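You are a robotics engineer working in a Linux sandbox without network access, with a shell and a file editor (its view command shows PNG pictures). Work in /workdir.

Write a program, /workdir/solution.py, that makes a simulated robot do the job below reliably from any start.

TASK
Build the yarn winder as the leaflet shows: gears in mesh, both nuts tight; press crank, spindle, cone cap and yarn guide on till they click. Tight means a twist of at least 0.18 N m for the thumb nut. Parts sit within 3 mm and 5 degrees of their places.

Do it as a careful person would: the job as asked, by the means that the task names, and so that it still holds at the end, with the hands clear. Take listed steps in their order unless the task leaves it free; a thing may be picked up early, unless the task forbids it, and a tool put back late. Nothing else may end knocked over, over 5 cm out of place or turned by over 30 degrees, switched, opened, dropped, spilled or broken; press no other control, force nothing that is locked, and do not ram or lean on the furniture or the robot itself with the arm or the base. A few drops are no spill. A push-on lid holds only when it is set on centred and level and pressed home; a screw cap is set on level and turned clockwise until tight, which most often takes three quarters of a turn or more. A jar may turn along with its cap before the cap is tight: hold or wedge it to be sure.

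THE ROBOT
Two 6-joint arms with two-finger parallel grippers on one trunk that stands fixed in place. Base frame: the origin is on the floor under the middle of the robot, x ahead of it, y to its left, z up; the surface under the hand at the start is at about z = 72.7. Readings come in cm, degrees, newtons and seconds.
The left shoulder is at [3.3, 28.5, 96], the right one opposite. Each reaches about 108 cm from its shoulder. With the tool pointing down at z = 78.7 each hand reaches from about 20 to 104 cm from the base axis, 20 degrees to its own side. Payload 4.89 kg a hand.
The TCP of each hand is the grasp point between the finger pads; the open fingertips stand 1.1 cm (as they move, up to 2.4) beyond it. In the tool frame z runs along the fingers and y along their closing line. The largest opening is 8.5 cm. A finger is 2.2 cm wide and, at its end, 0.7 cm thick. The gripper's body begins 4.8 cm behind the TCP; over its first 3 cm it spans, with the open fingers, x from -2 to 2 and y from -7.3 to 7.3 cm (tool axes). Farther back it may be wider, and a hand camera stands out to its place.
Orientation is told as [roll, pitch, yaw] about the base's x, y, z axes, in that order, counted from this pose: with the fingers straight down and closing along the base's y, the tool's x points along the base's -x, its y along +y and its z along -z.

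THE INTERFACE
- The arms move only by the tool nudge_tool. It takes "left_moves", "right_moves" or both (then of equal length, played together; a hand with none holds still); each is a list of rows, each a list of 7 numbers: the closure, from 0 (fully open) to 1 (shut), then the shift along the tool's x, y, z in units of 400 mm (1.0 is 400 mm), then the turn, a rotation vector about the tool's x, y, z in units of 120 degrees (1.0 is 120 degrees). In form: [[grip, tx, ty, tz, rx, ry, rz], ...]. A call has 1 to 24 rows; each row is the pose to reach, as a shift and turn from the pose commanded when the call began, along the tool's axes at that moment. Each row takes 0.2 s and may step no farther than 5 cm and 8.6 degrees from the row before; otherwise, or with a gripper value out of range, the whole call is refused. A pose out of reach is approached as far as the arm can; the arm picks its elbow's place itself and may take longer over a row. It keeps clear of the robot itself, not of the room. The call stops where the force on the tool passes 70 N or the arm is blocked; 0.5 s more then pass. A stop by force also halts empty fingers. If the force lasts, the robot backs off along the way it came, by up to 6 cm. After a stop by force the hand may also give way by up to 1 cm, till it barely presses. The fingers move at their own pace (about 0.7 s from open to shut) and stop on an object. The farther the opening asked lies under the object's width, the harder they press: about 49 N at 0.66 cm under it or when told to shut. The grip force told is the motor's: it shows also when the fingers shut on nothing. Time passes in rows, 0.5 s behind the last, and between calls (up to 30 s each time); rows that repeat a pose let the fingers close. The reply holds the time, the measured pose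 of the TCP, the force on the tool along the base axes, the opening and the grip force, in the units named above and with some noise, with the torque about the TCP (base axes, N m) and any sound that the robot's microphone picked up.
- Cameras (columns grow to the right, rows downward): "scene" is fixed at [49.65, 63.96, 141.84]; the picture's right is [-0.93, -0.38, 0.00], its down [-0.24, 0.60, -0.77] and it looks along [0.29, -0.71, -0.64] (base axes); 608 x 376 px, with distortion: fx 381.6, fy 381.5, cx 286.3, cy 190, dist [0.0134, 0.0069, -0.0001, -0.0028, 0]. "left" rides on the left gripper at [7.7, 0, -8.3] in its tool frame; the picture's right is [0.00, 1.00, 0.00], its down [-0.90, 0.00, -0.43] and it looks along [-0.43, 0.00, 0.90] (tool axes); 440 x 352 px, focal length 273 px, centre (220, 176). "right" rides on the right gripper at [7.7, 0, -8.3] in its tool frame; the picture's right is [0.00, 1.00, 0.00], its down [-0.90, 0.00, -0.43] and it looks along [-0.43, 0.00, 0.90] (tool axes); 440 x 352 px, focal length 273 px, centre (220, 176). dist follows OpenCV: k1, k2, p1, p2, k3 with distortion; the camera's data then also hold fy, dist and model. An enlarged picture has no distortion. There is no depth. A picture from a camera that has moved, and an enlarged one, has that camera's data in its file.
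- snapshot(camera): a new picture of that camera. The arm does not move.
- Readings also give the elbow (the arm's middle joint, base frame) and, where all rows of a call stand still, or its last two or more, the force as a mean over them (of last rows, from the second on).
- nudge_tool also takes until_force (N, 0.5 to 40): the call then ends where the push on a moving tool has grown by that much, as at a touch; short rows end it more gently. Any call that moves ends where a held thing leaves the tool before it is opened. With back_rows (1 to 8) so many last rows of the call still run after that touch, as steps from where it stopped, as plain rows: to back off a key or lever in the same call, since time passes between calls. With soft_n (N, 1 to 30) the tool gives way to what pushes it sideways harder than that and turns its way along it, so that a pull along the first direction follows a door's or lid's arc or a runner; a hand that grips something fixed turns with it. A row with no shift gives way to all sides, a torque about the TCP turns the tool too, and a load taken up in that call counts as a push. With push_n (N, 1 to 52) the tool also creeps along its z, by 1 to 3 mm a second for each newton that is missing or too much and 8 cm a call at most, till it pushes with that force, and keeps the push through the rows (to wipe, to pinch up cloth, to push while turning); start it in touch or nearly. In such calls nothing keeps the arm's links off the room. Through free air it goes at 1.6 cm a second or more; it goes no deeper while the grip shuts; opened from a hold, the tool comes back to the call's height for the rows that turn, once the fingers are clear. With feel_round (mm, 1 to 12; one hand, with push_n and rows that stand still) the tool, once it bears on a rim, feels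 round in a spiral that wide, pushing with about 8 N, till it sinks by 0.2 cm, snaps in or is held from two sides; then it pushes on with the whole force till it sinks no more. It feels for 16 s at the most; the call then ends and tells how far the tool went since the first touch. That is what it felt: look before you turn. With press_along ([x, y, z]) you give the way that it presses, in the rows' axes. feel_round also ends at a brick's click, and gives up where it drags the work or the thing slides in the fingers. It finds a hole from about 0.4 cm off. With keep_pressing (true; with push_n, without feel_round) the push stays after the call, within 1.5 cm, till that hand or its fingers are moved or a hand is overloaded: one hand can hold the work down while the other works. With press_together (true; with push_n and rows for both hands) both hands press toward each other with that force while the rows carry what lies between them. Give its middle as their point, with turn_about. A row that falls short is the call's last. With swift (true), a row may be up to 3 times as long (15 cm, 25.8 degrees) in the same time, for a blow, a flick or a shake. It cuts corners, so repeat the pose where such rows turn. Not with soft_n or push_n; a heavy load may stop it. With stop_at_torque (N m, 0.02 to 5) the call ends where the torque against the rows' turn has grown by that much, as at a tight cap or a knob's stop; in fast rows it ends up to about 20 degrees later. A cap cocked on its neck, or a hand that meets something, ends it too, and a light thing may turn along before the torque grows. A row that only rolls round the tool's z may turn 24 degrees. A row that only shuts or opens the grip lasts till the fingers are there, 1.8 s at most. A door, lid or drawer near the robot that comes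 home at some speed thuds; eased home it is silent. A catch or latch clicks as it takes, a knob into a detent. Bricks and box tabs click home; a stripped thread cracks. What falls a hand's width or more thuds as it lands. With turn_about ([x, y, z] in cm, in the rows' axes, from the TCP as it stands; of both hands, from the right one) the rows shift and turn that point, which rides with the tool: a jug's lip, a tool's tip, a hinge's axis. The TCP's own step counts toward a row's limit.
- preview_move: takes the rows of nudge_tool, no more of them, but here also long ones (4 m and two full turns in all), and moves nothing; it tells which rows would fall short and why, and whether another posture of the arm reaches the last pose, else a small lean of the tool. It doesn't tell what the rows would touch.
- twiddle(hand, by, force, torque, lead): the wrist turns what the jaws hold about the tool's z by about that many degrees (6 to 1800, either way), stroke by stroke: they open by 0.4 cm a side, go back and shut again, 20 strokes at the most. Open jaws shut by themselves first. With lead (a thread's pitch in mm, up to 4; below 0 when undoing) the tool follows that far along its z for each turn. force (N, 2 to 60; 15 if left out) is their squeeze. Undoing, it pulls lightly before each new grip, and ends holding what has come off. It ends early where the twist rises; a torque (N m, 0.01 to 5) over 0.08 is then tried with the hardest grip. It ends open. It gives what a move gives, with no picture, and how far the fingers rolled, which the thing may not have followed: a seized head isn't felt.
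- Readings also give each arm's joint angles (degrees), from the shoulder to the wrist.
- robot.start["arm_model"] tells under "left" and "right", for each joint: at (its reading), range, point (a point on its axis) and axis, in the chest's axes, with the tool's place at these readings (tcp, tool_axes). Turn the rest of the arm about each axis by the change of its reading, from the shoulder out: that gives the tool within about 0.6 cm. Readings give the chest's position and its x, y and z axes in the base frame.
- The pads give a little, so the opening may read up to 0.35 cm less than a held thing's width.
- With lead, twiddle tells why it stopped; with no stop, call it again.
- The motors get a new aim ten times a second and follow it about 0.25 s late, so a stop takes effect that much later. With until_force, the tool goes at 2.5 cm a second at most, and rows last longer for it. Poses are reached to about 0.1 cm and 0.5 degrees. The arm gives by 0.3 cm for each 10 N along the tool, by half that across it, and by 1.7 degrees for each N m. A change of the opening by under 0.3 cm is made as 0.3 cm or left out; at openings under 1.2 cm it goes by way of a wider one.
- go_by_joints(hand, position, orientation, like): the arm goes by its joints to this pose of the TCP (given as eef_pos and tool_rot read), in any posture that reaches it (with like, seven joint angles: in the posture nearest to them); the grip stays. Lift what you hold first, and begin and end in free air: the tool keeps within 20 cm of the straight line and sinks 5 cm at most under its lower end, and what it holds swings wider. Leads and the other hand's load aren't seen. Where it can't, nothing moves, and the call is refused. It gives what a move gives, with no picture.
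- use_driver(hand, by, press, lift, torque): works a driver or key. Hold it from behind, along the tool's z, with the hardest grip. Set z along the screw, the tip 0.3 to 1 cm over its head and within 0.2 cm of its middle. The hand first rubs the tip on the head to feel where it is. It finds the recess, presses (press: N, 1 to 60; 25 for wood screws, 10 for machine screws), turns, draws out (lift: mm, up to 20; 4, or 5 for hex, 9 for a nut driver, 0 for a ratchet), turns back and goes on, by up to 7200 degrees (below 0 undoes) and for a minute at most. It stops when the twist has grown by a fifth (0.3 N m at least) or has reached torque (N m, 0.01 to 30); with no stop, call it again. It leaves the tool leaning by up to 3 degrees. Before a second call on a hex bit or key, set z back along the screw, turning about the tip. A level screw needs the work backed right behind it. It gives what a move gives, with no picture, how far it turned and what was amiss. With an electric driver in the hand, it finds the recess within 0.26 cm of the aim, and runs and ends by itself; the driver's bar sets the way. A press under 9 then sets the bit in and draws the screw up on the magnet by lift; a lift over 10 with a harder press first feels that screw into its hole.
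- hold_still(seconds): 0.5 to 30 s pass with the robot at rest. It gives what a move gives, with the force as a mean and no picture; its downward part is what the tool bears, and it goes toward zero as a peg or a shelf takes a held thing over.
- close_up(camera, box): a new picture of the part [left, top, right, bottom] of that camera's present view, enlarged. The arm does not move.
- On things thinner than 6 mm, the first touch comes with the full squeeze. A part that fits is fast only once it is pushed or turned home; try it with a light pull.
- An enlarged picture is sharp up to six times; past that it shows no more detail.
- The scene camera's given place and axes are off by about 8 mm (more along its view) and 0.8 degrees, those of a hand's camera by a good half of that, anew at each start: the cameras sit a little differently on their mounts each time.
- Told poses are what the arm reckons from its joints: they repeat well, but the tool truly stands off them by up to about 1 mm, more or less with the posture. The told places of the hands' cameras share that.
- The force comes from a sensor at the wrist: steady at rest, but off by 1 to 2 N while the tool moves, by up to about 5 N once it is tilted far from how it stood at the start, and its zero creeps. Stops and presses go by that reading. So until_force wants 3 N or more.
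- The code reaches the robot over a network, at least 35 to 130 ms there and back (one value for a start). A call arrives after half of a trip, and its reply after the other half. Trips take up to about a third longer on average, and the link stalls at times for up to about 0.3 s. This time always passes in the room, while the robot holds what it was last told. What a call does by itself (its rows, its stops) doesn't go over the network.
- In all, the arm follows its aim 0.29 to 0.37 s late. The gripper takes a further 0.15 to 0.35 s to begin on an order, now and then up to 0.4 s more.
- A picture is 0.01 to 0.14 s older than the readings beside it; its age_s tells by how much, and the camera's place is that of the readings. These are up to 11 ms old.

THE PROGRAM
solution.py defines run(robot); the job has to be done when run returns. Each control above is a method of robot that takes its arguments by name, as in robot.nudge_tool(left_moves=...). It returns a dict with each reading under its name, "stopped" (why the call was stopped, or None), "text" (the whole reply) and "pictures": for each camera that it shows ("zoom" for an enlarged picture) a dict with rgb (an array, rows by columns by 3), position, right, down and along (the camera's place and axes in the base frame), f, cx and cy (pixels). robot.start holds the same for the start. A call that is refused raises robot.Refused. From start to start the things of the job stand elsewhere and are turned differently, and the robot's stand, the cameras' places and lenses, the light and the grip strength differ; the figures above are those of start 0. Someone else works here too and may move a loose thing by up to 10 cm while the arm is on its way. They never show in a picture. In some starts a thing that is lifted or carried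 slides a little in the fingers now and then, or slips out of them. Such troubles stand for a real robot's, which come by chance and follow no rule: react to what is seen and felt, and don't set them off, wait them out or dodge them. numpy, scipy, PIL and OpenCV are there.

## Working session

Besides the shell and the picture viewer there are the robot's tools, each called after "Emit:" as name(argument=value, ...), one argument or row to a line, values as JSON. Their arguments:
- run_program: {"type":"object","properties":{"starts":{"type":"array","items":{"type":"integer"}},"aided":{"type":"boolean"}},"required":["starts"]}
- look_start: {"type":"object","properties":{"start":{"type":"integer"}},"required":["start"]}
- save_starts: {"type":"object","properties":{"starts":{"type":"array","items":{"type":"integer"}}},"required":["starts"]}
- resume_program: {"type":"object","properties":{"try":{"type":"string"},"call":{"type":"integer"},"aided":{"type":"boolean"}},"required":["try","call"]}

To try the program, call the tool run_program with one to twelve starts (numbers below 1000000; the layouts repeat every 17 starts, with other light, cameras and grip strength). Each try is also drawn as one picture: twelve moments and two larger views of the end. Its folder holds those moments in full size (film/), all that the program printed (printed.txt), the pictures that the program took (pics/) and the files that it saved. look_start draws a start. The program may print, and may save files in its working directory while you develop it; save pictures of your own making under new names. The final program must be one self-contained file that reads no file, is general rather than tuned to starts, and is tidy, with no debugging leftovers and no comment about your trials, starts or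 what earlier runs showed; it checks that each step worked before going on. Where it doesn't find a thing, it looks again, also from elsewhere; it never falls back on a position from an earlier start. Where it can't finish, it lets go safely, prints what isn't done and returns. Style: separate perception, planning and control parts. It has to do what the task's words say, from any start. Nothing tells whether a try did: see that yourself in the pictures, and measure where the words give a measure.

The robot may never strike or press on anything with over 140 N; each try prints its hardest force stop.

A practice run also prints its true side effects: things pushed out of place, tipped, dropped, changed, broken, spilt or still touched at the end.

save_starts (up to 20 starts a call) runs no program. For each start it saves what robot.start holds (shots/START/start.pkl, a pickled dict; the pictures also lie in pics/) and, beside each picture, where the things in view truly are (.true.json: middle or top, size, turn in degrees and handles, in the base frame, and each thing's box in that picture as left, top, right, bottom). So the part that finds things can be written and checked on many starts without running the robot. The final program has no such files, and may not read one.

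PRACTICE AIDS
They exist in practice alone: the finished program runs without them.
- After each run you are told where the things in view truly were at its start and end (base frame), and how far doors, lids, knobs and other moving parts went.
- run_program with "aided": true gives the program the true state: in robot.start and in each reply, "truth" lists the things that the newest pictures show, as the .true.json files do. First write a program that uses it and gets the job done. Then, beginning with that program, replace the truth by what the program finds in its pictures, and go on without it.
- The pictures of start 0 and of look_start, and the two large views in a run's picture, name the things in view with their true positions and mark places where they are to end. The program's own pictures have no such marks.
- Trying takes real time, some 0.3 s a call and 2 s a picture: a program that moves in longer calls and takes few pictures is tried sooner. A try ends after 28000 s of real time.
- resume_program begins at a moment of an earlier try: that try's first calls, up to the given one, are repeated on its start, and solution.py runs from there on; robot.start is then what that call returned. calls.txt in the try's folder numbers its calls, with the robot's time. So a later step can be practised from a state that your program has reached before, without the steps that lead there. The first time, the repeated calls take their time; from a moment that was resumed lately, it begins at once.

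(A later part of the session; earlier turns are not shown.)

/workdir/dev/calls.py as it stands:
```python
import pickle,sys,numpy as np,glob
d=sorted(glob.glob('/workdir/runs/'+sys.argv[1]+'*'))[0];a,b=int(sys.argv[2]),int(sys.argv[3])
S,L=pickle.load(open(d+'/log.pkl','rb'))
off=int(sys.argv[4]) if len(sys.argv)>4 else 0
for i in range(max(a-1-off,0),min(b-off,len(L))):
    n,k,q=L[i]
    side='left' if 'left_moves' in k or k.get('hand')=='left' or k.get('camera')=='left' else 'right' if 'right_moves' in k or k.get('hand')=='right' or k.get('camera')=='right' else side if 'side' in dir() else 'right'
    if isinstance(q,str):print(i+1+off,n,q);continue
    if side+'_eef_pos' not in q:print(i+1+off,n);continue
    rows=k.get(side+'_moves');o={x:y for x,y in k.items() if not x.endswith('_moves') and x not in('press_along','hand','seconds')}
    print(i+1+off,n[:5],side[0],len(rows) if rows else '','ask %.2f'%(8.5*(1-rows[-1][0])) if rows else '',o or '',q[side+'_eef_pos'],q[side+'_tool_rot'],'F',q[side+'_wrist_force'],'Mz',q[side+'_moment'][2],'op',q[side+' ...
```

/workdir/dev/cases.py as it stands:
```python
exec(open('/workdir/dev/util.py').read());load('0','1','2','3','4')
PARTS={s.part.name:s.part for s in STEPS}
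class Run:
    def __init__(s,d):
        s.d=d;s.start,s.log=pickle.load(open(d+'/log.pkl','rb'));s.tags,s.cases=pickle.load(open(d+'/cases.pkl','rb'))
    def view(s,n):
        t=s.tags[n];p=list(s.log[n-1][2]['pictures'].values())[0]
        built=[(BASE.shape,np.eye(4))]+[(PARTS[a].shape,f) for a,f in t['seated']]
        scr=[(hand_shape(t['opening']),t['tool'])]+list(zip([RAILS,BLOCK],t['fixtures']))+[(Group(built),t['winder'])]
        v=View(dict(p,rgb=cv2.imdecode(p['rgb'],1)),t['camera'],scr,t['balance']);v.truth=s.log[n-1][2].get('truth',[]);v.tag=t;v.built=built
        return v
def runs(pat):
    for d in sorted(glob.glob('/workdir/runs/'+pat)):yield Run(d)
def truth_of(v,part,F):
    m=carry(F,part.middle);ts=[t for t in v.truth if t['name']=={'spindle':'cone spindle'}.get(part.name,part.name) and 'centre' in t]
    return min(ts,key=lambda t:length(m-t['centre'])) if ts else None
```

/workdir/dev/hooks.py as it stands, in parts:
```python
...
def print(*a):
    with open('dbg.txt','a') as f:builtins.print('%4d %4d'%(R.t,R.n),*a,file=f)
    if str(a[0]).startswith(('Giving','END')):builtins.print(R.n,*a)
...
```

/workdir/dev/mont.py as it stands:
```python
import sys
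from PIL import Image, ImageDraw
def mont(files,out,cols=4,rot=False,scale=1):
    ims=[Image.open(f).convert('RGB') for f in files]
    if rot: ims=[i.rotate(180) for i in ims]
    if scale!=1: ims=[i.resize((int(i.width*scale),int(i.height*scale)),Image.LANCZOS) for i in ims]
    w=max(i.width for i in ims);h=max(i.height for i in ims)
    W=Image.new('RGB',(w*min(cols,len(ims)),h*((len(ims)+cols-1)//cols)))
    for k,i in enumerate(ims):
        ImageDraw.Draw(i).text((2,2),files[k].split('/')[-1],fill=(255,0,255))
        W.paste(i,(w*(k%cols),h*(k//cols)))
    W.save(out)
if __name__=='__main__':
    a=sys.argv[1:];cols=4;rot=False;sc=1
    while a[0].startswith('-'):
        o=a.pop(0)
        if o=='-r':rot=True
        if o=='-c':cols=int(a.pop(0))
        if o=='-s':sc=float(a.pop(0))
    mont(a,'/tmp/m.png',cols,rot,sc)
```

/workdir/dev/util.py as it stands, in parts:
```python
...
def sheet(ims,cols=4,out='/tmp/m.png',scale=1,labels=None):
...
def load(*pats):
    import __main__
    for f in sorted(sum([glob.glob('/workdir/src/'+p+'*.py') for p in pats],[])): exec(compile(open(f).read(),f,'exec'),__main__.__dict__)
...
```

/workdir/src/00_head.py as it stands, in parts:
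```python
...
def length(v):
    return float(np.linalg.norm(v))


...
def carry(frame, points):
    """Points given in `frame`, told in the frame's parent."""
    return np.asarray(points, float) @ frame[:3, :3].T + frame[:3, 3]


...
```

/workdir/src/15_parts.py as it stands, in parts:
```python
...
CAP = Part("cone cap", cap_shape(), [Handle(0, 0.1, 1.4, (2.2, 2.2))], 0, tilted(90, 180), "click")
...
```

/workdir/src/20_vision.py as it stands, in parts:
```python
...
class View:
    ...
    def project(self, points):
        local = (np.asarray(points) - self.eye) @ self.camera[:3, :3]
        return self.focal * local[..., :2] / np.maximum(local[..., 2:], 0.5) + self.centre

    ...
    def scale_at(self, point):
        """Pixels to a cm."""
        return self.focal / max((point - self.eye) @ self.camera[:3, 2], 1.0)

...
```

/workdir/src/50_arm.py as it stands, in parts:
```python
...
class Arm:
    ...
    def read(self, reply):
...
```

```bash
cd /workdir && sed -n '/STEP yarn guide/,$p' runs/017_start11/dbg.txt | head -30; echo; sed -n '/STEP spindle/,$p' runs/017_start13/dbg.txt | head -40
```

```text
1153  639 STEP yarn guide
1153  639   plan yarn guide right lean 14 w 1.8+1.2 seat
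1163  646   examine yarn guide 0.07 at [34.68 10.8   2.24] tilt 2.0 | err [1.94 1.05 2.1 ] truetilt 33 dyaw -134.5
1163  646 Trying again, as the yarn guide is not where it was seen.
1187  657   examine yarn guide 0.30 at [30.46  9.9  -1.48] tilt 44.0 | err [-0.11  0.64 -3.49] truetilt 33 dyaw 1.4
1187  657  surveyed [33. 11.] 1 4 pics 168
1203  666   examine yarn guide 0.32 at [34.47 11.3   1.28] tilt 23.0 | err [-0.19  0.18  0.61] truetilt 33 dyaw 132.3
1203  666  surveyed [29.  6.] 1 3 pics 173
1210  672  surveyed [ 29. -12.] 1 3 pics 177
1226  680  surveyed [-29.   6.] 1 3 pics 181
1237  686  surveyed [-29. -12.] 1 3 pics 185
1246  697  surveyed [ -0. -14.] 1 8 pics 194
1268  708  surveyed [0. 8.] 1 8 pics 203
1293  719  surveyed [-42.  -2.] 1 8 pics 212
1318  731  surveyed [42. -2.] 1 8 pics 221
1368  746   examine yarn guide 0.30 at [-13.49  -1.87   7.56] tilt 106.9 | err [-12.02  42.47  -1.19] truetilt 33 dyaw -56.7
1368  746  surveyed [-18.  -3.] 1 8 pics 231
1403  761   examine yarn guide 0.33 at [-5.48 -0.25  2.05] tilt 82.2 | err [-11.35  34.36  -3.85] truetilt 33 dyaw -78.3
1403  761  surveyed [18. -3.] 1 8 pics 241
1436  776   examine yarn guide 0.27 at [-10.77  22.11   1.68] tilt 43.5 | err [10.28 51.04 -0.29] truetilt 33 dyaw 160.8
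1436  776  surveyed [-36.  16.] 1 8 pics 251
1470  791   examine yarn guide 0.26 at [31.95 10.31 -2.97] tilt 32.3 | err [ 0.31  0.26 -4.14] truetilt 33 dyaw 103.6
1470  791  surveyed [36. 16.] 1 8 pics 261
1480  798   note yarn guide 0.67 at [ 3.9  17.34  0.53] tilt 47.8 | err [ 3.1  29.65 -1.8 ] truetilt 33 dyaw 118.2 
1480  798  surveyed [-29. -12.] 1 8 pics 265
1480  798   plan yarn guide right lean 18 w 1.8+1.2 seat
1502  806   examine yarn guide 0.31 at [16.84 18.2  -1.  ] tilt 93.5 | err [ 9.86 25.58 -8.22] truetilt 33 dyaw 121.8
1502  806 Trying again, as the yarn guide is not where it was seen.
1511  814  surveyed [ 6. 13.] 1 4 pics 272
1525  820  surveyed [29.  6.] 1 3 pics 276

 909  538 STEP spindle
 909  538   plan spindle left lean 46 w 1.0+1.2 stage [  0. -12.   0.] tilt 0
 927  547   examine spindle 0.68 at [25.5  -2.48  3.49] tilt 106.4 | err [-0.09  0.17  0.04] truetilt 106
 936  550   grip 0.99 29.9 [-0.01  0.04  0.  ]
 946  555   held spindle  0.67 [0.02 0.02 0.06] [0.01 0.32 0.16]  err [-0.02 -0.16  0.03] truetilt 0
 954  560   plan spindle right lean 0 w 1.0+1.2 seat
 954  560 Trying again, as there is no clear way for the hand.
 958  562   plan spindle right lean 0 w 1.0+1.2 seat
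 958  562 Trying again, as there is no clear way for the hand.
 962  564   plan spindle right lean 0 w 1.0+1.2 seat
 962  564 Trying again, as there is no clear way for the hand.
 966  566   plan spindle right lean 0 w 1.0+1.2 seat
 966  566 Trying again, as there is no clear way for the hand.
 969  568   plan spindle right lean 0 w 1.0+1.2 seat
 969  568 Trying again, as there is no clear way for the hand.
 973  570   plan spindle right lean 0 w 1.0+1.2 seat
 973  570 Trying again, as there is no clear way for the hand.
 977  572   plan spindle right lean 0 w 1.0+1.2 seat
 977  572 Trying again, as there is no clear way for the hand.
 980  574   plan spindle right lean 0 w 1.0+1.2 seat
 980  574 Trying again, as there is no clear way for the hand.
 982  576   plan spindle right lean 0 w 1.0+1.2 seat
 982  576 Trying again, as there is no clear way for the hand.
 985  578   plan spindle right lean 0 w 1.0+1.2 seat
 985  578 Trying again, as there is no clear way for the hand.
 987  580   plan spindle right lean 0 w 1.0+1.2 seat
 987  580 Trying again, as there is no clear way for the hand.
 990  582   plan spindle right lean 0 w 1.0+1.2 seat
 990  582 Trying again, as there is no clear way for the hand.
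 992  584   plan spindle right lean 0 w 1.0+1.2 seat
 992  584 Trying again, as there is no clear way for the hand.
 995  586   plan spindle right lean 0 w 1.0+1.2 seat
 995  586 Trying again, as there is no clear way for the hand.
 998  588   plan spindle right lean 0 w 1.0+1.2 seat
 998  588 Trying again, as there is no clear way for the hand.
1000  590 Giving up, as the spindle would not go on.
1000  590 The spindle is not on.
1000  590 The yarn cone is not on.
1000  590 The cone cap is not on.
1000  590 The yarn guide is not on.
```

```bash
cd /workdir && cat > dev/track.py <<'E'
import pickle,sys,numpy as np,glob
for d in sorted(glob.glob('/workdir/runs/'+sys.argv[1])):
    S,L=pickle.load(open(d+'/log.pkl','rb'));last={};print(d)
    for i,(n,k,q) in enumerate([('start',{},S)]+L):
        if isinstance(q,str) or not q.get('pictures'):continue
        for t in q.get('truth',[]):
            if 'centre' in t and any(a in t['name'] for a in sys.argv[2:]):
                v=(t['centre'],t.get('tilt'),t.get('yaw'));o=last.get(t['name'])
                if o is None or np.linalg.norm(np.array(o[0][0])-v[0])>.25:print('  ',o and o[1],'->',i,t['name'],v)
                last[t['name']]=v,i
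E
python dev/track.py 017_start11 guide; grep -n "STEP\|Trying" runs/017_start11/dbg.txt | head -30; sed -n 1,12p runs/017_start11/dbg.txt
```

```text
/workdir/runs/017_start11
   None -> 0 yarn guide ([81.5, -33.6, 80.2], 0, -88.0)
   585 -> 588 yarn guide ([79.9, -36.3, 79.9], 30, -131.0)
   621 -> 639 yarn guide ([79.5, -36.3, 79.8], 33, -129.0)
28: 149  111 STEP large gear
37: 194  136 STEP idler gear
46: 234  157 STEP small gear
55: 277  182 STEP spacer sleeve
64: 319  206 STEP spacer sleeve
73: 358  226 STEP bridge plate
82: 399  249 STEP thumb nut
97: 541  311 STEP thumb nut
112: 734  411 STEP crank
129: 858  478 STEP spindle
144: 948  531 STEP yarn cone
153: 992  552 STEP cone cap
177:1153  639 STEP yarn guide
180:1163  646 Trying again, as the yarn guide is not where it was seen.
204:1502  806 Trying again, as the yarn guide is not where it was seen.
   7    6   pads 0.84
  16   12   pads 0.84
  24   19   base [69.55 -0.89 72.95] -88.47 0.79 [([69.5, -0.9, 76.3], -88.0)]
  27   22   note bridge plate 0.79 at [-0.02 11.47  1.37] tilt 0.0 | err [0.01 0.03 0.13] truetilt 0 dyaw -0.5 
  32   25   note yarn guide 0.66 at [32.99 11.11  0.4 ] tilt 0.0 | err [ 0.04  0.02 -0.18] truetilt 0 dyaw -0.5 
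  39   31   note small gear 0.83 at [-25.84   5.71  -0.17] tilt 0.2 | err [ 0.16 -0.   -0.24] truetilt 0 dyaw 0.1 
  39   32   note idler gear 0.75 at [ -5.6  -16.94  -0.1 ] tilt 0.2 | err [-0.03 -0.15 -0.2 ] truetilt 0 dyaw 0.2 
  39   34   note spacer sleeve 0.76 at [-21.71 -15.58  -0.09] tilt 0.7 | err [ 0.01 -0.01 -0.13] truetilt 0 
  39   36   note spacer sleeve 0.82 at [-24.16  -9.4    0.16] tilt 0.4 | err [-0.09  0.    0.11] truetilt 0 
  61   48   examine large gear 0.62 at [-37.74 -14.19   0.07] tilt 0.0 | err [-0.05 -0.04 -0.  ] truetilt 0 dyaw -0.1
  61   48   note large gear 0.62 at [-37.74 -14.19   0.07] tilt 0.0 | err [-0.05 -0.04 -0.  ] truetilt 0 dyaw -0.1 
  67   51   examine crank 0.58 at [-29.74  10.8    1.54] tilt 89.7 | err [ 0.09 -0.02 -0.07] truetilt 90 dyaw -0.2
```

```bash
cd /workdir && python dev/mont.py -c 4 runs/017_start3/o_0095_ex*.jpg runs/017_start3/o_0106_ex*.jpg runs/017_start3/o_0158_ex*.jpg runs/017_start11/o_0646_ex*.jpg runs/017_start11/o_0657_ex*.jpg runs/017_start11/o_0666_ex*.jpg
```

```text
(no output)
```

View /tmp/m.png

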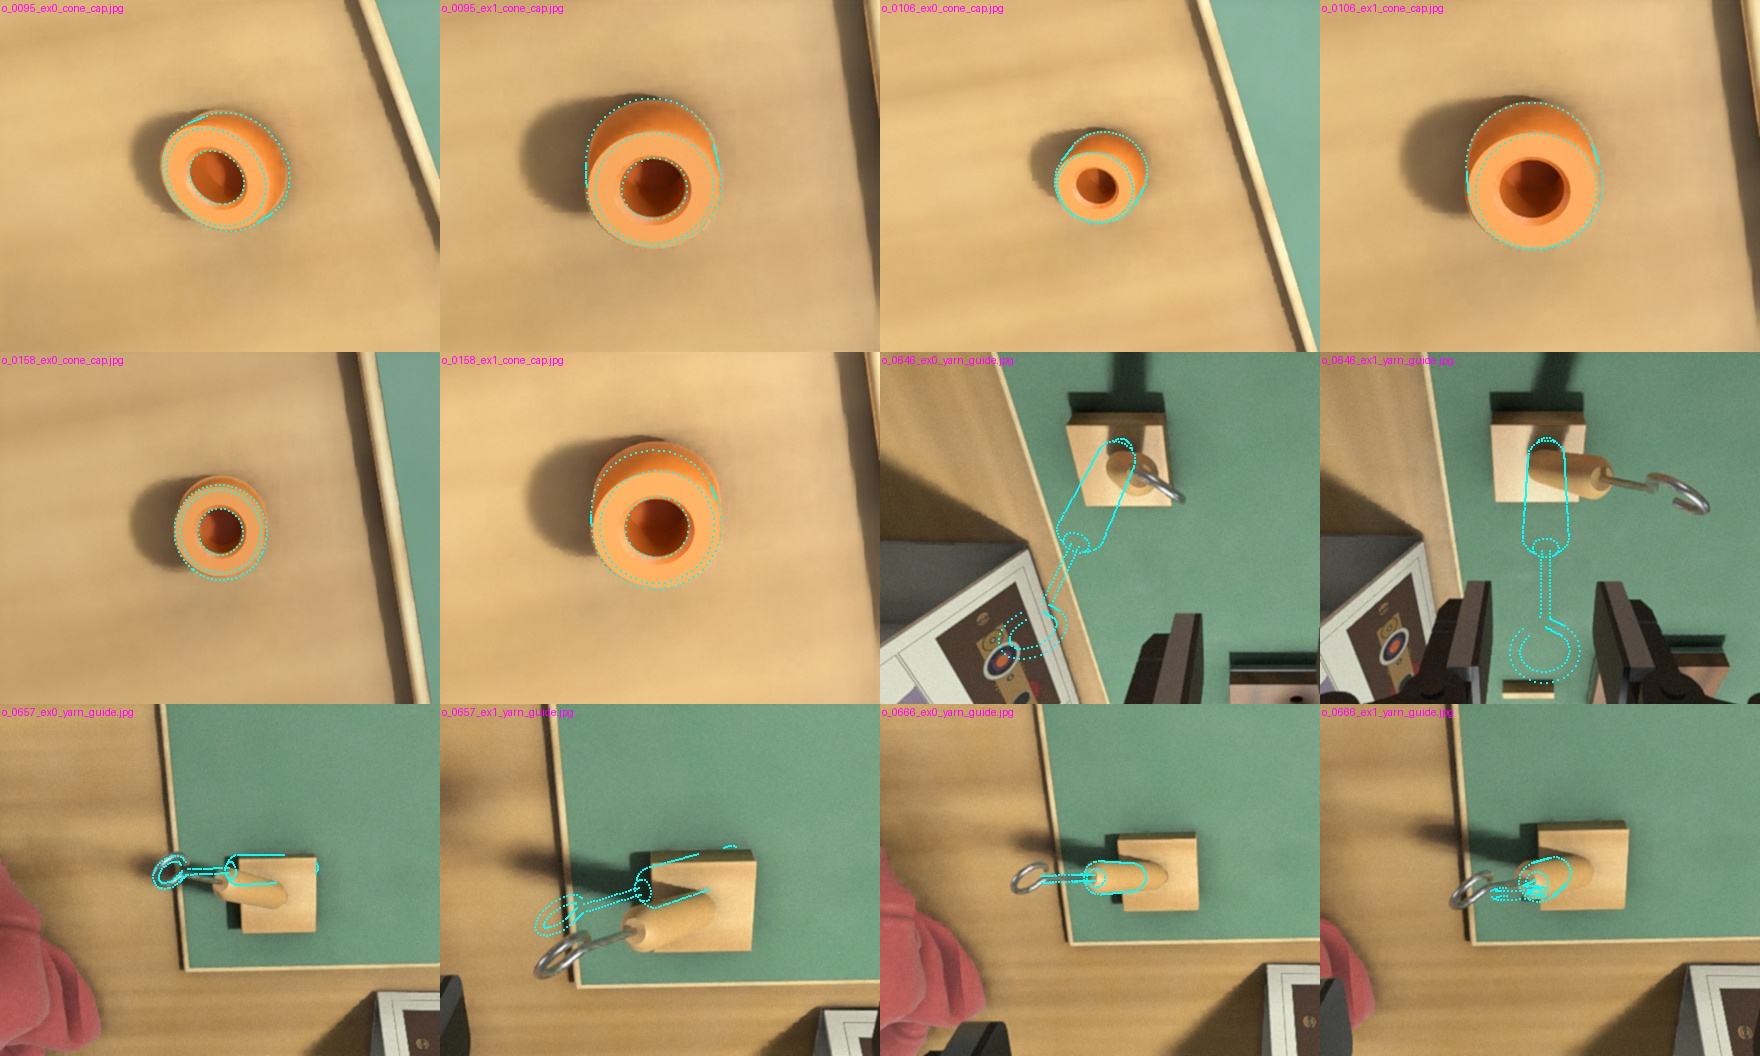

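```bash
cd /workdir && sed -n 153,177p runs/017_start11/dbg.txt; python dev/calls.py 017_start11 574 592 | cut -c1-200
```

```text
 992  552 STEP cone cap
 992  552   plan cone cap right lean 9 w 2.2+1.2 seat
1005  559   examine cone cap 0.62 at [36.84 20.85 -0.57] tilt 7.3 | err [ 0.1  -0.12  0.31] truetilt 180
1005  559   plan cone cap right lean 7 w 2.2+1.2 seat
1016  566   examine cone cap 0.46 at [36.8  20.76  0.8 ] tilt 173.5 | err [ 0.16 -0.04  0.09] truetilt 180
1016  566   plan cone cap right lean 27 w 2.2+1.2 stage [ 19. -12.   1.] tilt 90
1033  574   examine cone cap 0.57 at [37.14 20.76  1.02] tilt 172.3 | err [ 0.12 -0.24  0.31] truetilt 180
1033  574   plan cone cap right lean 32 w 2.2+1.2 stage [ 19. -12.   1.] tilt 90
1048  581   examine cone cap 0.53 at [36.85 20.64  0.92] tilt 172.2 | err [ 0.06 -0.04  0.2 ] truetilt 180
1048  581   plan cone cap right lean 37 w 2.2+1.2 stage [ 19. -12.   1.] tilt 90
1063  588   examine cone cap 0.53 at [36.93 20.66  0.92] tilt 172.9 | err [ 0.07 -0.1   0.21] truetilt 180
1072  590   grip 2.21 44.6 [-0.05  0.04 -0.01]
1084  595   held cone cap SLID 0.57 [-0.3   0.04  0.53] [0.   4.13 0.74]  err [ 0.17  0.03 -0.42] truetilt 83
1087  598   held cone cap  0.57 [ 0.   -0.01  0.  ] [-0.02 -0.02  0.93]  err [ 0.11  0.08 -0.41] truetilt 87
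1096  603   plan cone cap right lean 60 w 2.2+1.2 seat
1113  611   examine cone cap 0.75 at [ 18.89 -12.36   1.15] tilt 90.2 | err [-0.01 -0.06  0.02] truetilt 90
1121  615   grip 2.11 38.9 [-0.07 -0.03  0.08]
1131  620   held cone cap  0.70 [ 0.01  0.   -0.  ] [-0.01 -0.37  0.4 ]  err [ 0.06 -0.06 -0.03] truetilt 0
1131  621   aim [-0.03 -0.03  0.01] 0.73 1414
1136  623   threaded True [0.03 0.02 0.21] [-0.5 -1.1  2. ]
1145  631       ~ nudge_tool None snap []
1149  635   press True -0.01/3 0.01/7 0.00/10 -0.01/13 -0.03/17 -0.07/20 -0.08/22 -0.16/24 -0.13/12 -0.14/5 -0.13/3 -0.13/1
1153  639   seat cone cap 0.74 at [ 3.64  0.03 15.88] tilt 0.4 | err [ 0.06  0.07 -0.03] truetilt 0
1153  639 The cone cap is on.
1153  639 STEP yarn guide
574 close_up
575 nudge r 1 ask 3.40  [91.08, -41.78, 82.25] [-6.4, -27.0, 101.8] F [0.5, -0.7, -1.0] Mz 0.01 op 3.43 0.0   
576 nudge r 18 ask 3.40  [84.35, -45.7, 83.56] [9.0, -31.7, -5.4] F [1.2, -1.7, -0.5] Mz 0.08 op 3.43 0.1   
577 hold_ r    [84.35, -45.7, 83.55] [8.9, -31.7, -5.3] F [1.2, -1.6, -0.7] Mz 0.08 op 3.43 0.1   
578 close_up
579 nudge r 6 ask 3.40  [86.01, -38.38, 81.97] [8.6, -31.9, -5.5] F [1.1, -1.4, -1.4] Mz 0.09 op 3.43 0.1   
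580 hold_ r    [86.02, -38.38, 81.99] [8.7, -31.8, -5.5] F [1.4, -1.0, -1.3] Mz 0.07 op 3.43 0.1   
581 close_up
582 nudge r 1 ask 3.40  [86.02, -38.38, 81.99] [8.7, -31.8, -5.5] F [1.3, -1.0, -0.8] Mz 0.05 op 3.43 0.0   
583 nudge r 14 ask 3.40  [80.35, -36.07, 83.43] [-4.3, -36.9, 40.9] F [0.4, -1.2, -0.2] Mz 0.05 op 3.43 0.0   
584 hold_ r    [80.35, -36.07, 83.42] [-4.3, -36.9, 40.9] F [0.8, -0.9, -0.2] Mz 0.05 op 3.43 0.1   
585 close_up
586 nudge r 9 ask 3.40  [86.22, -40.54, 81.4] [-4.2, -36.9, 40.9] F [1.1, -1.2, -0.2] Mz 0.1 op 3.43 0.0   
587 hold_ r    [86.22, -40.54, 81.42] [-4.3, -36.9, 40.9] F [1.1, -1.2, -0.6] Mz 0.09 op 3.43 0.1   
588 close_up
589 nudge r 19 ask 3.40 {'until_force': 6} [90.23, -37.9, 75.06] [-2.2, -37.1, 40.3] F [1.4, -1.6, -1.1] Mz 0.13 op 3.43 0.1   
590 nudge r 1 ask 1.54  [90.22, -37.9, 75.06] [-2.2, -37.1, 40.3] F [1.2, -1.6, -1.1] Mz 0.13 op 2.21 44.6   
591 nudge r 5 ask 1.54  [90.25, -37.94, 77.56] [-2.2, -37.1, 40.3] F [1.2, -1.6, -1.2] Mz 0.1 op 2.21 44.0   
592 nudge r 24 ask 1.54  [66.22, -25.43, 93.66] [42.0, 34.4, -39.9] F [0.3, -2.1, -0.8] Mz 0.01 op 2.21 43.9   
```

```bash
cd /workdir && python dev/calls.py 017_start13 549 596 | cut -c1-200 | grep -v hold_
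```

```text
549 nudge l 1 ask 2.20  [68.28, -27.3, 77.53] [1.1, -46.5, -58.7] F [0.4, 1.5, 2.0] Mz -0.11 op 2.15 0.1   
550 nudge l 1 ask 0.34  [68.29, -27.29, 77.53] [1.1, -46.5, -58.7] F [0.3, 1.4, 2.0] Mz -0.1 op 0.99 29.9   
551 nudge l 5 ask 0.34  [68.25, -27.27, 80.02] [1.1, -46.1, -58.6] F [0.6, 1.5, 1.0] Mz -0.15 op 0.99 29.8   
552 nudge l 24 ask 0.34  [65.51, -7.02, 84.52] [-0.8, 59.7, -119.6] F [0.6, -2.3, -0.1] Mz 0.23 op 0.99 29.1   
553 nudge l 2 ask 0.34  [65.49, -6.99, 82.6] [-0.7, 59.8, -119.7] F [0.3, -1.0, -0.4] Mz 0.13 op 0.99 29.5   
555 close_up
556 nudge l 2 ask 0.34 {'until_force': 5} [65.4, -7.03, 81.6] [-0.1, 59.6, -118.9] F [0.7, -2.1, 0.2] Mz 0.23 op 0.99 29.0   
557 nudge l 9 ask 0.34 {'until_force': 4} [65.41, -7.06, 80.78] [0.1, 59.7, -118.6] F [0.6, -0.6, 0.7] Mz 0.14 op 0.99 29.0 : the force on the tool changed by as much as was asked; the c  
558 nudge l 1 ask 2.20  [65.41, -7.06, 80.78] [0.1, 59.7, -118.6] F [0.9, -0.9, 0.0] Mz 0.2 op 2.24 0.0   
559 nudge l 7 ask 2.20  [62.03, -13.14, 84.85] [0.1, 59.7, -118.7] F [0.6, -1.7, -0.3] Mz 0.18 op 2.24 0.0   
561 nudge l 7 ask 2.20  [58.61, -18.95, 88.88] [0.1, 59.7, -118.6] F [0.9, -1.7, 0.6] Mz 0.23 op 2.24 0.1   
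563 nudge l 7 ask 2.20  [52.26, -20.82, 93.02] [-0.8, 59.4, -119.6] F [0.8, -1.3, 0.6] Mz 0.18 op 2.24 0.0   
565 nudge l 7 ask 2.20  [45.8, -21.88, 97.01] [-0.8, 59.4, -119.6] F [0.4, -1.9, -0.3] Mz 0.18 op 2.24 0.0   
567 nudge l 7 ask 2.20  [39.54, -22.31, 101.13] [-1.2, 59.4, -120.2] F [1.1, -1.3, 0.6] Mz 0.22 op 2.24 0.1   
569 nudge l 6 ask 2.20  [33.51, -22.01, 105.14] [-1.2, 59.4, -120.2] F [0.7, -1.2, -0.1] Mz 0.18 op 2.24 0.0   
571 nudge l 6 ask 2.20  [27.74, -20.99, 109.26] [-1.9, 59.5, -120.9] F [0.6, -1.4, -0.6] Mz 0.18 op 2.24 0.1   
573 nudge l 6 ask 2.20  [26.85, -20.73, 109.94] [-1.8, 59.4, -120.8] F [0.7, -2.0, 0.0] Mz 0.23 op 2.24 0.2   
575 nudge l 6 ask 2.20  [26.68, -20.61, 110.02] [-2.0, 59.5, -120.9] F [0.7, -2.0, -0.2] Mz 0.21 op 2.24 0.0   
577 nudge l 6 ask 2.20  [26.69, -20.62, 110.05] [-1.9, 59.5, -120.9] F [1.1, -2.1, -0.2] Mz 0.27 op 2.24 0.1   
579 nudge l 6 ask 2.20  [26.69, -20.62, 110.05] [-1.9, 59.5, -120.9] F [0.8, -2.3, -0.1] Mz 0.25 op 2.24 0.0   
581 nudge l 6 ask 2.20  [26.69, -20.62, 110.05] [-1.9, 59.5, -120.9] F [1.2, -1.6, -0.3] Mz 0.24 op 2.24 0.1   
583 nudge l 6 ask 2.20  [26.69, -20.62, 110.05] [-1.9, 59.5, -120.9] F [0.9, -1.9, 0.0] Mz 0.23 op 2.24 0.1   
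585 nudge l 6 ask 2.20  [26.69, -20.62, 110.05] [-1.9, 59.5, -120.9] F [1.3, -1.7, -0.3] Mz 0.25 op 2.24 0.1   
587 nudge l 6 ask 2.20  [26.69, -20.62, 110.05] [-1.9, 59.5, -120.9] F [1.1, -2.0, -0.4] Mz 0.25 op 2.24 0.0   
589 nudge l 6 ask 2.20  [26.69, -20.62, 110.05] [-1.9, 59.5, -120.9] F [0.7, -1.9, -0.3] Mz 0.21 op 2.24 0.0   
591 nudge l 6 ask 2.20  [26.69, -20.62, 110.05] [-1.9, 59.5, -120.9] F [1.3, -2.0, -0.3] Mz 0.28 op 2.24 0.0   
```

```bash
cd /workdir && cat src/10_shapes.py dev/dims.py dev/dettest.py dev/logs.py
```

```text
# ---------------------------------------------------------------------------
# Shapes
# ---------------------------------------------------------------------------

def circle(radius, height, count, at=(0, 0)):
    angles = np.linspace(0, 2 * np.pi, count, endpoint=False)
    return np.column_stack([at[0] + radius * np.cos(angles), at[1] + radius * np.sin(angles),
                            np.full(count, float(height))])


class Shape:
    """A rigid thing: convex solids, the edges that a picture shows, and its bulk."""

    def __init__(self, spacing=0.15):
        self.spacing = spacing
        self.solids, self.faces, self.paints = [], [], []
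        self.points, self.tangents, self.mantles, self.bends, self.wires = [], [], [], [], []
        self.bulk = []

    def solid(self, corners, paint):
        self.solids.append(corners)
        self.faces.append(np.unique(ConvexHull(corners).equations.round(5), axis=0))
        self.paints.append(paint)
        return self

    def prism(self, at, low, high, half=(0, 0), radii=(0, 0)):
        """Adds bulk: a rectangle, rounded by a radius that may taper from low to high."""
        self.bulk.append([*at, low, high, *half, *radii])
        return self

    def line(self, start, end):
        start, end = np.array(start, float), np.array(end, float)
        count = max(1, round(length(end - start) / self.spacing))
        self.points.append(start + np.outer((np.arange(count) + 0.5) / count, end - start))
        self.tangents.append(np.tile(unit(end - start), (count, 1)))
        return self

    def ring(self, radius, height, at=(0, 0), slopes=None):
        """A round edge; between two `slopes` it is a bend, which shows only as a contour."""
        count = max(20, round(2 * np.pi * radius / self.spacing))
        points, out = circle(radius, height, count, at), circle(1, 0, count)
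        if slopes is None:
            self.points.append(points)
            self.tangents.append(np.cross(Z, out))
        else:
            self.bends.append((points, np.cross(Z, out), [out - slope * Z for slope in slopes]))
        return self

    def wire(self, path, radius):
        self.wires.append((path, unit(np.gradient(path, axis=0)), radius))
        return self

    def lathe(self, profile, paint, at=(0, 0), smooth=()):
        """A turned solid from (radius, height) pairs; those in `smooth` show no crease."""
        radii, heights = zip(*profile)
        slopes = np.diff(radii) / np.diff(heights)
        self.solid(np.vstack([circle(r, h, 24, at) for r, h in profile]), paint)
        for index, (r, h) in enumerate(profile):
            if index not in smooth:
                self.ring(r, h, at)
            elif 0 < index < len(slopes):
                self.ring(r, h, at, slopes[index - 1:index + 1])
        for (r, h), rise, slope in zip(profile, np.diff(heights), slopes):
            count = int(rise / self.spacing)
            for up in rise * (np.arange(count) + 0.5) / max(count, 1):
                self.mantles.append([*at, h + up, r + slope * up, slope])
        return self.prism(at, heights[0], heights[-1],
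                          radii=radii if len(radii) == 2 else [max(radii)] * 2)

    def box(self, low, high, paint=None, edges=True):
        corners = np.array(list(itertools.product(*zip(low, high))), float)
        for a, b in itertools.combinations(corners if edges else [], 2):
            if np.count_nonzero(a - b) == 1:
                self.line(a, b)
        self.prism(corners.mean(axis=0)[:2], low[2], high[2], np.ptp(corners, axis=0)[:2] / 2)
        return self.solid(corners, paint)

    def teeth(self, count, flank, height, paint):
        """A ring of teeth; `flank` holds (radius, half width) pairs from root to tip."""
        outline = [(r, -w) for r, w in flank] + [(r, w) for r, w in flank[::-1]]
        for index in range(count):
            spin = turn(Z, 360 * index / count)
            rims = [np.array([[x, y, h] for x, y in outline]) @ spin.T for h in (0, height)]
            self.solid(np.vstack(rims), paint)
            for rim in rims:
                for a, b in zip(rim, rim[1:]):
                    self.line(a, b)
        return self.prism((0, 0), 0, height, radii=[flank[-1][0]] * 2)

    def hides(self, points, eye, skin=-0.012):
        """Which of the points lie behind the shape, seen from `eye`."""
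        faces = np.vstack(self.faces)
        firsts = np.cumsum([0] + [len(group) for group in self.faces[:-1]])
        rate = faces[:, :3] @ (eye - points).T + 1e-12
        crossing = (skin - faces[:, :3] @ points.T - faces[:, 3:]) / rate
        enters = np.maximum.reduceat(np.where(rate < 0, crossing, 0), firsts)
        leaves = np.minimum.reduceat(np.where(rate > 0, crossing, 1), firsts)
        return (enters < leaves).any(axis=0)

    def edges_from(self, eye):
        """Points on the creases and contours that show from `eye`, with their directions."""
        points, tangents = list(self.points), list(self.tangents)
        mantles = np.reshape(self.mantles, (-1, 5))
        centre, radius, slope = mantles[:, :3], mantles[:, 3], mantles[:, 4]
        away = eye - centre
        cosine = (radius + slope * away[:, 2]) / (np.hypot(away[:, 0], away[:, 1]) + 1e-9)
        shows = np.abs(cosine) < 1
        for side in (-1, 1):
            angle = np.arctan2(away[:, 1], away[:, 0]) + side * np.arccos(cosine.clip(-1, 1))
            out = np.column_stack([np.cos(angle), np.sin(angle), 0 * angle])
            points.append((centre + radius[:, None] * out)[shows])
            tangents.append(unit(slope[:, None] * out + Z)[shows])
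            for path, along, thickness in self.wires:
                points.append(path + side * thickness * unit(np.cross(along, eye - path)))
                tangents.append(along)
        for path, along, normals in self.bends:
            is_contour = (normals * (eye - path)).sum(axis=2).prod(axis=0) < 0
            points.append(path[is_contour])
            tangents.append(along[is_contour])
        points, tangents = np.vstack(points), np.vstack(tangents)
        shows = ~self.hides(points, eye)
        return points[shows], tangents[shows]

    def distance(self, points):
        """How far each point is from the shape's bulk; negative inside."""
        nearest = np.inf
        x, y, z = np.moveaxis(np.asarray(points), -1, 0)
        for at_x, at_y, low, high, half_x, half_y, foot, top in self.bulk:
            aside = signed_hypot(np.abs(x - at_x) - half_x, np.abs(y - at_y) - half_y)
            aside -= foot + (top - foot) * np.clip((z - low) / (high - low), 0, 1)
            nearest = np.minimum(nearest, signed_hypot(aside, np.maximum(low - z, z - high)))
        return nearest

    @cached_property
    def corners(self):
        return np.vstack(self.solids + [path for path, _, _ in self.wires])

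    @cached_property
    def skin(self):
        """A few points spread over the shape."""
        points = np.vstack([self.corners] + self.points)
        return points[np.unique((points / 0.8).round(), axis=0, return_index=True)[1]]


class Group:
    """Shapes, each with its pose, that are seen and fitted as one."""

    def __init__(self, members):
        self.members = [(shape, place, inverse(place)) for shape, place in members]

    def hides(self, points, eye, skin=-0.012):
        return np.any([shape.hides(carry(back, points), carry(back, eye), skin)
                       for shape, _, back in self.members], axis=0)

    def edges_from(self, eye):
        points, tangents = [], []
        for shape, place, back in self.members:
            own, along = shape.edges_from(carry(back, eye))
            points.append(carry(place, own))
            tangents.append(along @ place[:3, :3].T)
        points, tangents = np.vstack(points), np.vstack(tangents)
        shows = ~self.hides(points, eye)
        return points[shows], tangents[shows]


def signed_hypot(a, b):
    """The distance from a corner, given the distances from its two sides."""
    return np.where((a > 0) & (b > 0), np.sqrt(a * a + b * b), np.maximum(a, b))


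def fingertip(opening):
    """How far the fingertips stand beyond the TCP at an opening."""
    return float(np.sqrt(5.7 ** 2 - (opening / 2 - 0.59) ** 2) - 3.38)


def pad_shape(opening):
    """The two finger pads at an opening, in the tool's frame."""
    shape, tip = Shape(0.06), fingertip(opening)
    corner = [(0.7 + 0.4 * np.cos(a), tip - 0.4 + 0.4 * np.sin(a))
              for a in np.radians([0, 16, 33, 52, 71, 90])]
    half = [(1.1, tip - 3.7)] + corner
    profile = half + [(-x, z) for x, z in half[::-1]]
    for side in (-1, 1):
        rims = [np.array([(x, side * (opening / 2 + y), z) for x, z in profile])
                for y in (0.013, 0.677)]
        shape.solid(np.vstack(rims), None)
        for rim in rims:
            for start, end in zip(rim, rim[1:]):
                shape.line(start, end)
        shape.line(rims[0][0], rims[1][0]).line(rims[0][3], rims[1][3])
    return shape


def hand_shape(opening):
    """What the fingers hide at an opening, in the tool's frame."""
    shape, tip, inner = Shape(), fingertip(opening), opening / 2 - 0.06
    for side in (-1, 1):
        for width, outer, root, end in ((1.16, inner + 0.8, tip - 3.8, tip + 0.06),
                                        (0.85, inner + 1.5, tip - 4.5, tip - 0.65),
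                                        (1.9, min(inner + 4.5, 7.3), -5.0, tip - 3.5)):
            shape.box([-width, side * inner, root], [width, side * outer, end], edges=False)
    return shape


def sharp(sh,L):
    t=[]
    for v,F in L:
        own,px,nn=v.outline(sh,F)
        if len(own)<5:continue
        g=np.linalg.norm(v.sample((px+nn*.8)[None])-v.sample((px-nn*.8)[None]),axis=2)[0];t.append(g/(g+25))
    return np.concatenate(t).mean()
def tune(mk,P,groups,spread,steps=(.15,.08,.04,.02),fixed=()):
    """groups: [views, frame]"""
    for it,st in enumerate(steps):
        sh=mk(**P);L=[];sup=[]
        for g in groups:
            f=fit_edges(sh,g[1],g[0],.08,spread);g[1]=f.frame;sup.append(f.support)
            for v in g[0]:
                d=fit_edges(sh,g[1],[v],.05,(.04,.04,.04,.03,.03,.03)).frame[:3,3]-g[1][:3,3];ray=unit(g[1][:3,3]-v.eye)
                L.append((v,shifted(g[1],d-ray*(d@ray))))
        for k,x in P.items():
            if k in fixed:continue
            c=x+np.linspace(-1,1,9)*st*(.3 if abs(x)<.35 else 100 if abs(x)>15 else 1)
            P[k]=round(float(c[np.argmax([sharp(mk(**{**P,k:y}),L) for y in c])]),3)
    print(np.round(np.mean(sup),3),P);return P
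exec(open('dev/util.py').read());load('0','1','2','3');exec(open('dev/logs.py').read())
cv2.setNumThreads(1);ims=[];lab=[];RES=[]
for d in [RUNS[int(i)] for i in sys.argv[1]]:
    B0,L,T=getlog(d);tb=[t for t in T if t['name']=='winder base'][0];B=pose(np.subtract(tb['centre'],[0,0,3.39]),turn(Z,tb['yaw']));t0=time.time();n=0
    for i,o in enumerate(L):
        if o['tag']!='survey':continue
        s=Shot(d,L,i);v=s.view
        g=carry(inverse(B),v.on_level(np.dstack(np.meshgrid(np.arange(440),np.arange(352))),B[2,3]+1))
        area=(off_board(g)<14)&(g[...,1]>-24)&(cv2.dilate(v.silhouette(*s.scr[0]),np.ones((25,25)))==0);area[255:]=0;area[:8]=0;area[:,:8]=0;area[:,-8:]=0
        area&=~((g[...,1]>21)&(np.abs(g[...,0]-2.5)<29))&~((np.abs(g[...,0])<14)&(np.abs(g[...,1])<5.5))
        for name,part in NAMES.items():
            if part in (PLATE,GUIDE):continue
            for bs,px in blobs(v,part,6.5,area,4):
                P=v.on_level(px,B[2,3]+1);c=s.close_up(P,1.9*part.size+4);fl=B[2,3]-(.8 if off_board(carry(inverse(B),P))>0.5 else 0)
                t1=time.time();f=recognise(part,c,P,fl,tb['yaw'])[0];n+=1;mid=carry(f.frame,part.middle)
                t=min([t for t in T if t['name']==name],key=lambda t:length(mid-t['centre']))
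                DBG=(0,0,0);agreement(part,f.frame,c);RES.append(dict(dbg=DBG,rel=inverse(B)@f.frame,bs=bs,run=d[-2:],i=i,name=name,err=length(mid-t['centre']),near=length((P-t['centre'])[:2])<part.size*.5+1,tilt=angle_between(f.frame[:3,2],Z),t=t,score=f.score,sup=f.support,count=f.count,dt=time.time()-t1,at=carry(inverse(B),mid),im=cv2.resize(draw(c,part.shape,f.frame),(220,176),interpolation=cv2.INTER_AREA)))
    print(d,n,time.time()-t0)
pickle.dump(RES,open('/tmp/res%s.pkl'%sys.argv[1][0],'wb'))
RUNS=sorted(glob.glob('/workdir/runs/01[34]_start*'))
def toolof(r,side):return pose(r[side+'_eef_pos'],Rotation.from_euler('xyz',r[side+'_tool_rot'],degrees=True).as_matrix()@downward(0))
def getlog(d):
    B,L=pickle.load(open(d+'/log.pkl','rb'));T={}
    for s in L:
        s['side']=s['args']['camera'];s['tool']=toolof(s['last'],s['side']);s['open']=s['last'][s['side']+'_opening']
        for t in s['reply'].get('truth',[]):
            if 'centre' in t:T.setdefault((t['name'],*[round(c) for c in t['centre']]),t)
    U=[]
    for t in T.values():
        if not any(u['name']==t['name'] and length(np.subtract(u['centre'],t['centre']))<1 for u in U):U.append(t)
    return B,L,U
def picof(s):return dict(s['pic'],rgb=cv2.imdecode(s['pic']['png'],1))
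def viewof(s,C=None):return View(picof(s),C,[(hand_shape(s['open']),s['tool'])])
MOUNT=pickle.load(open('/workdir/dev/mount14.pkl','rb'))
NAMES={'large gear':LARGE_GEAR,'idler gear':IDLER_GEAR,'small gear':SMALL_GEAR,'spacer sleeve':SLEEVE,'bridge plate':PLATE,'thumb nut':NUT,'crank':CRANK,'cone spindle':SPINDLE,'yarn cone':CONE,'cone cap':CAP,'yarn guide':GUIDE}
class Shot:
    def __init__(s,d,L,i):
        o=L[i];s.cam=o['tool']@MOUNT[d,o['side']];s.scr=[(hand_shape(o['open']),o['tool'])];s.view=View(picof(o),s.cam,s.scr);s.bal=s.view.balance=white_balance(s.view)
        W=cv2.resize(s.view.rgb,None,fx=4,fy=4,interpolation=cv2.INTER_CUBIC)
        for k in range(12):
            t=picof(L[i+1+k])['rgb'].astype(np.float32);r=W[352*(k//4):352*(k//4+1),440*(k%4):440*(k%4+1)]
            g=(cv2.blur(r.astype(np.float32),(121,121))+1)/(cv2.blur(t,(121,121))+1);r[:]=np.where(t>250,t,t*g).clip(0,255)
        s.W=W
    def close_up(s,P,span):
        v=s.view;half=PICTURE_SIZE/2*np.clip(span*v.scale_at(P)/440,.168,.995);m=np.clip(v.project(P)+.5,half,PICTURE_SIZE-half);k=220/half[0];o=m-half
        A=np.array([[4/k,0,4*o[0]+2/k-.5],[0,4/k,4*o[1]+2/k-.5]])
        im=cv2.warpAffine(cv2.GaussianBlur(s.W,(0,0),1.5/k) if k<3 else s.W,A,(440,352),flags=cv2.INTER_CUBIC|cv2.WARP_INVERSE_MAP)
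        return View(dict(rgb=im,f=v.focal*k,cx=(v.centre[0]+.5-o[0])*k,cy=(v.centre[1]+.5-o[1])*k,right=X,down=Y,along=Z),s.cam,s.scr,s.bal)
```

```bash
cd /workdir && cat > /tmp/a.py <<'E'
exec(open('/workdir/dev/cases.py').read())
ims=[];lab=[]
for r in runs('017_*'):
    for c in r.cases:
        if c[0]=='examine' and c[1]=='cone cap':
            v=r.view(c[3][-1]);t=truth_of(v,CAP,c[-1])
            if t and length(carry(c[-1],CAP.middle)-t['centre'])<1 and v.scale_at(t['centre'])>65:
                u=v.project(carry(c[-1],CAP.middle)).astype(int)
                ims.append(v.rgb[max(0,u[1]-125):u[1]+125,u[0]-125:u[0]+125]);lab.append('%s %d'%(r.d[-7:],c[3][-1]))
sheet(ims[:20],5,labels=lab)
E
python /tmp/a.py
```

```text
(no output)
```

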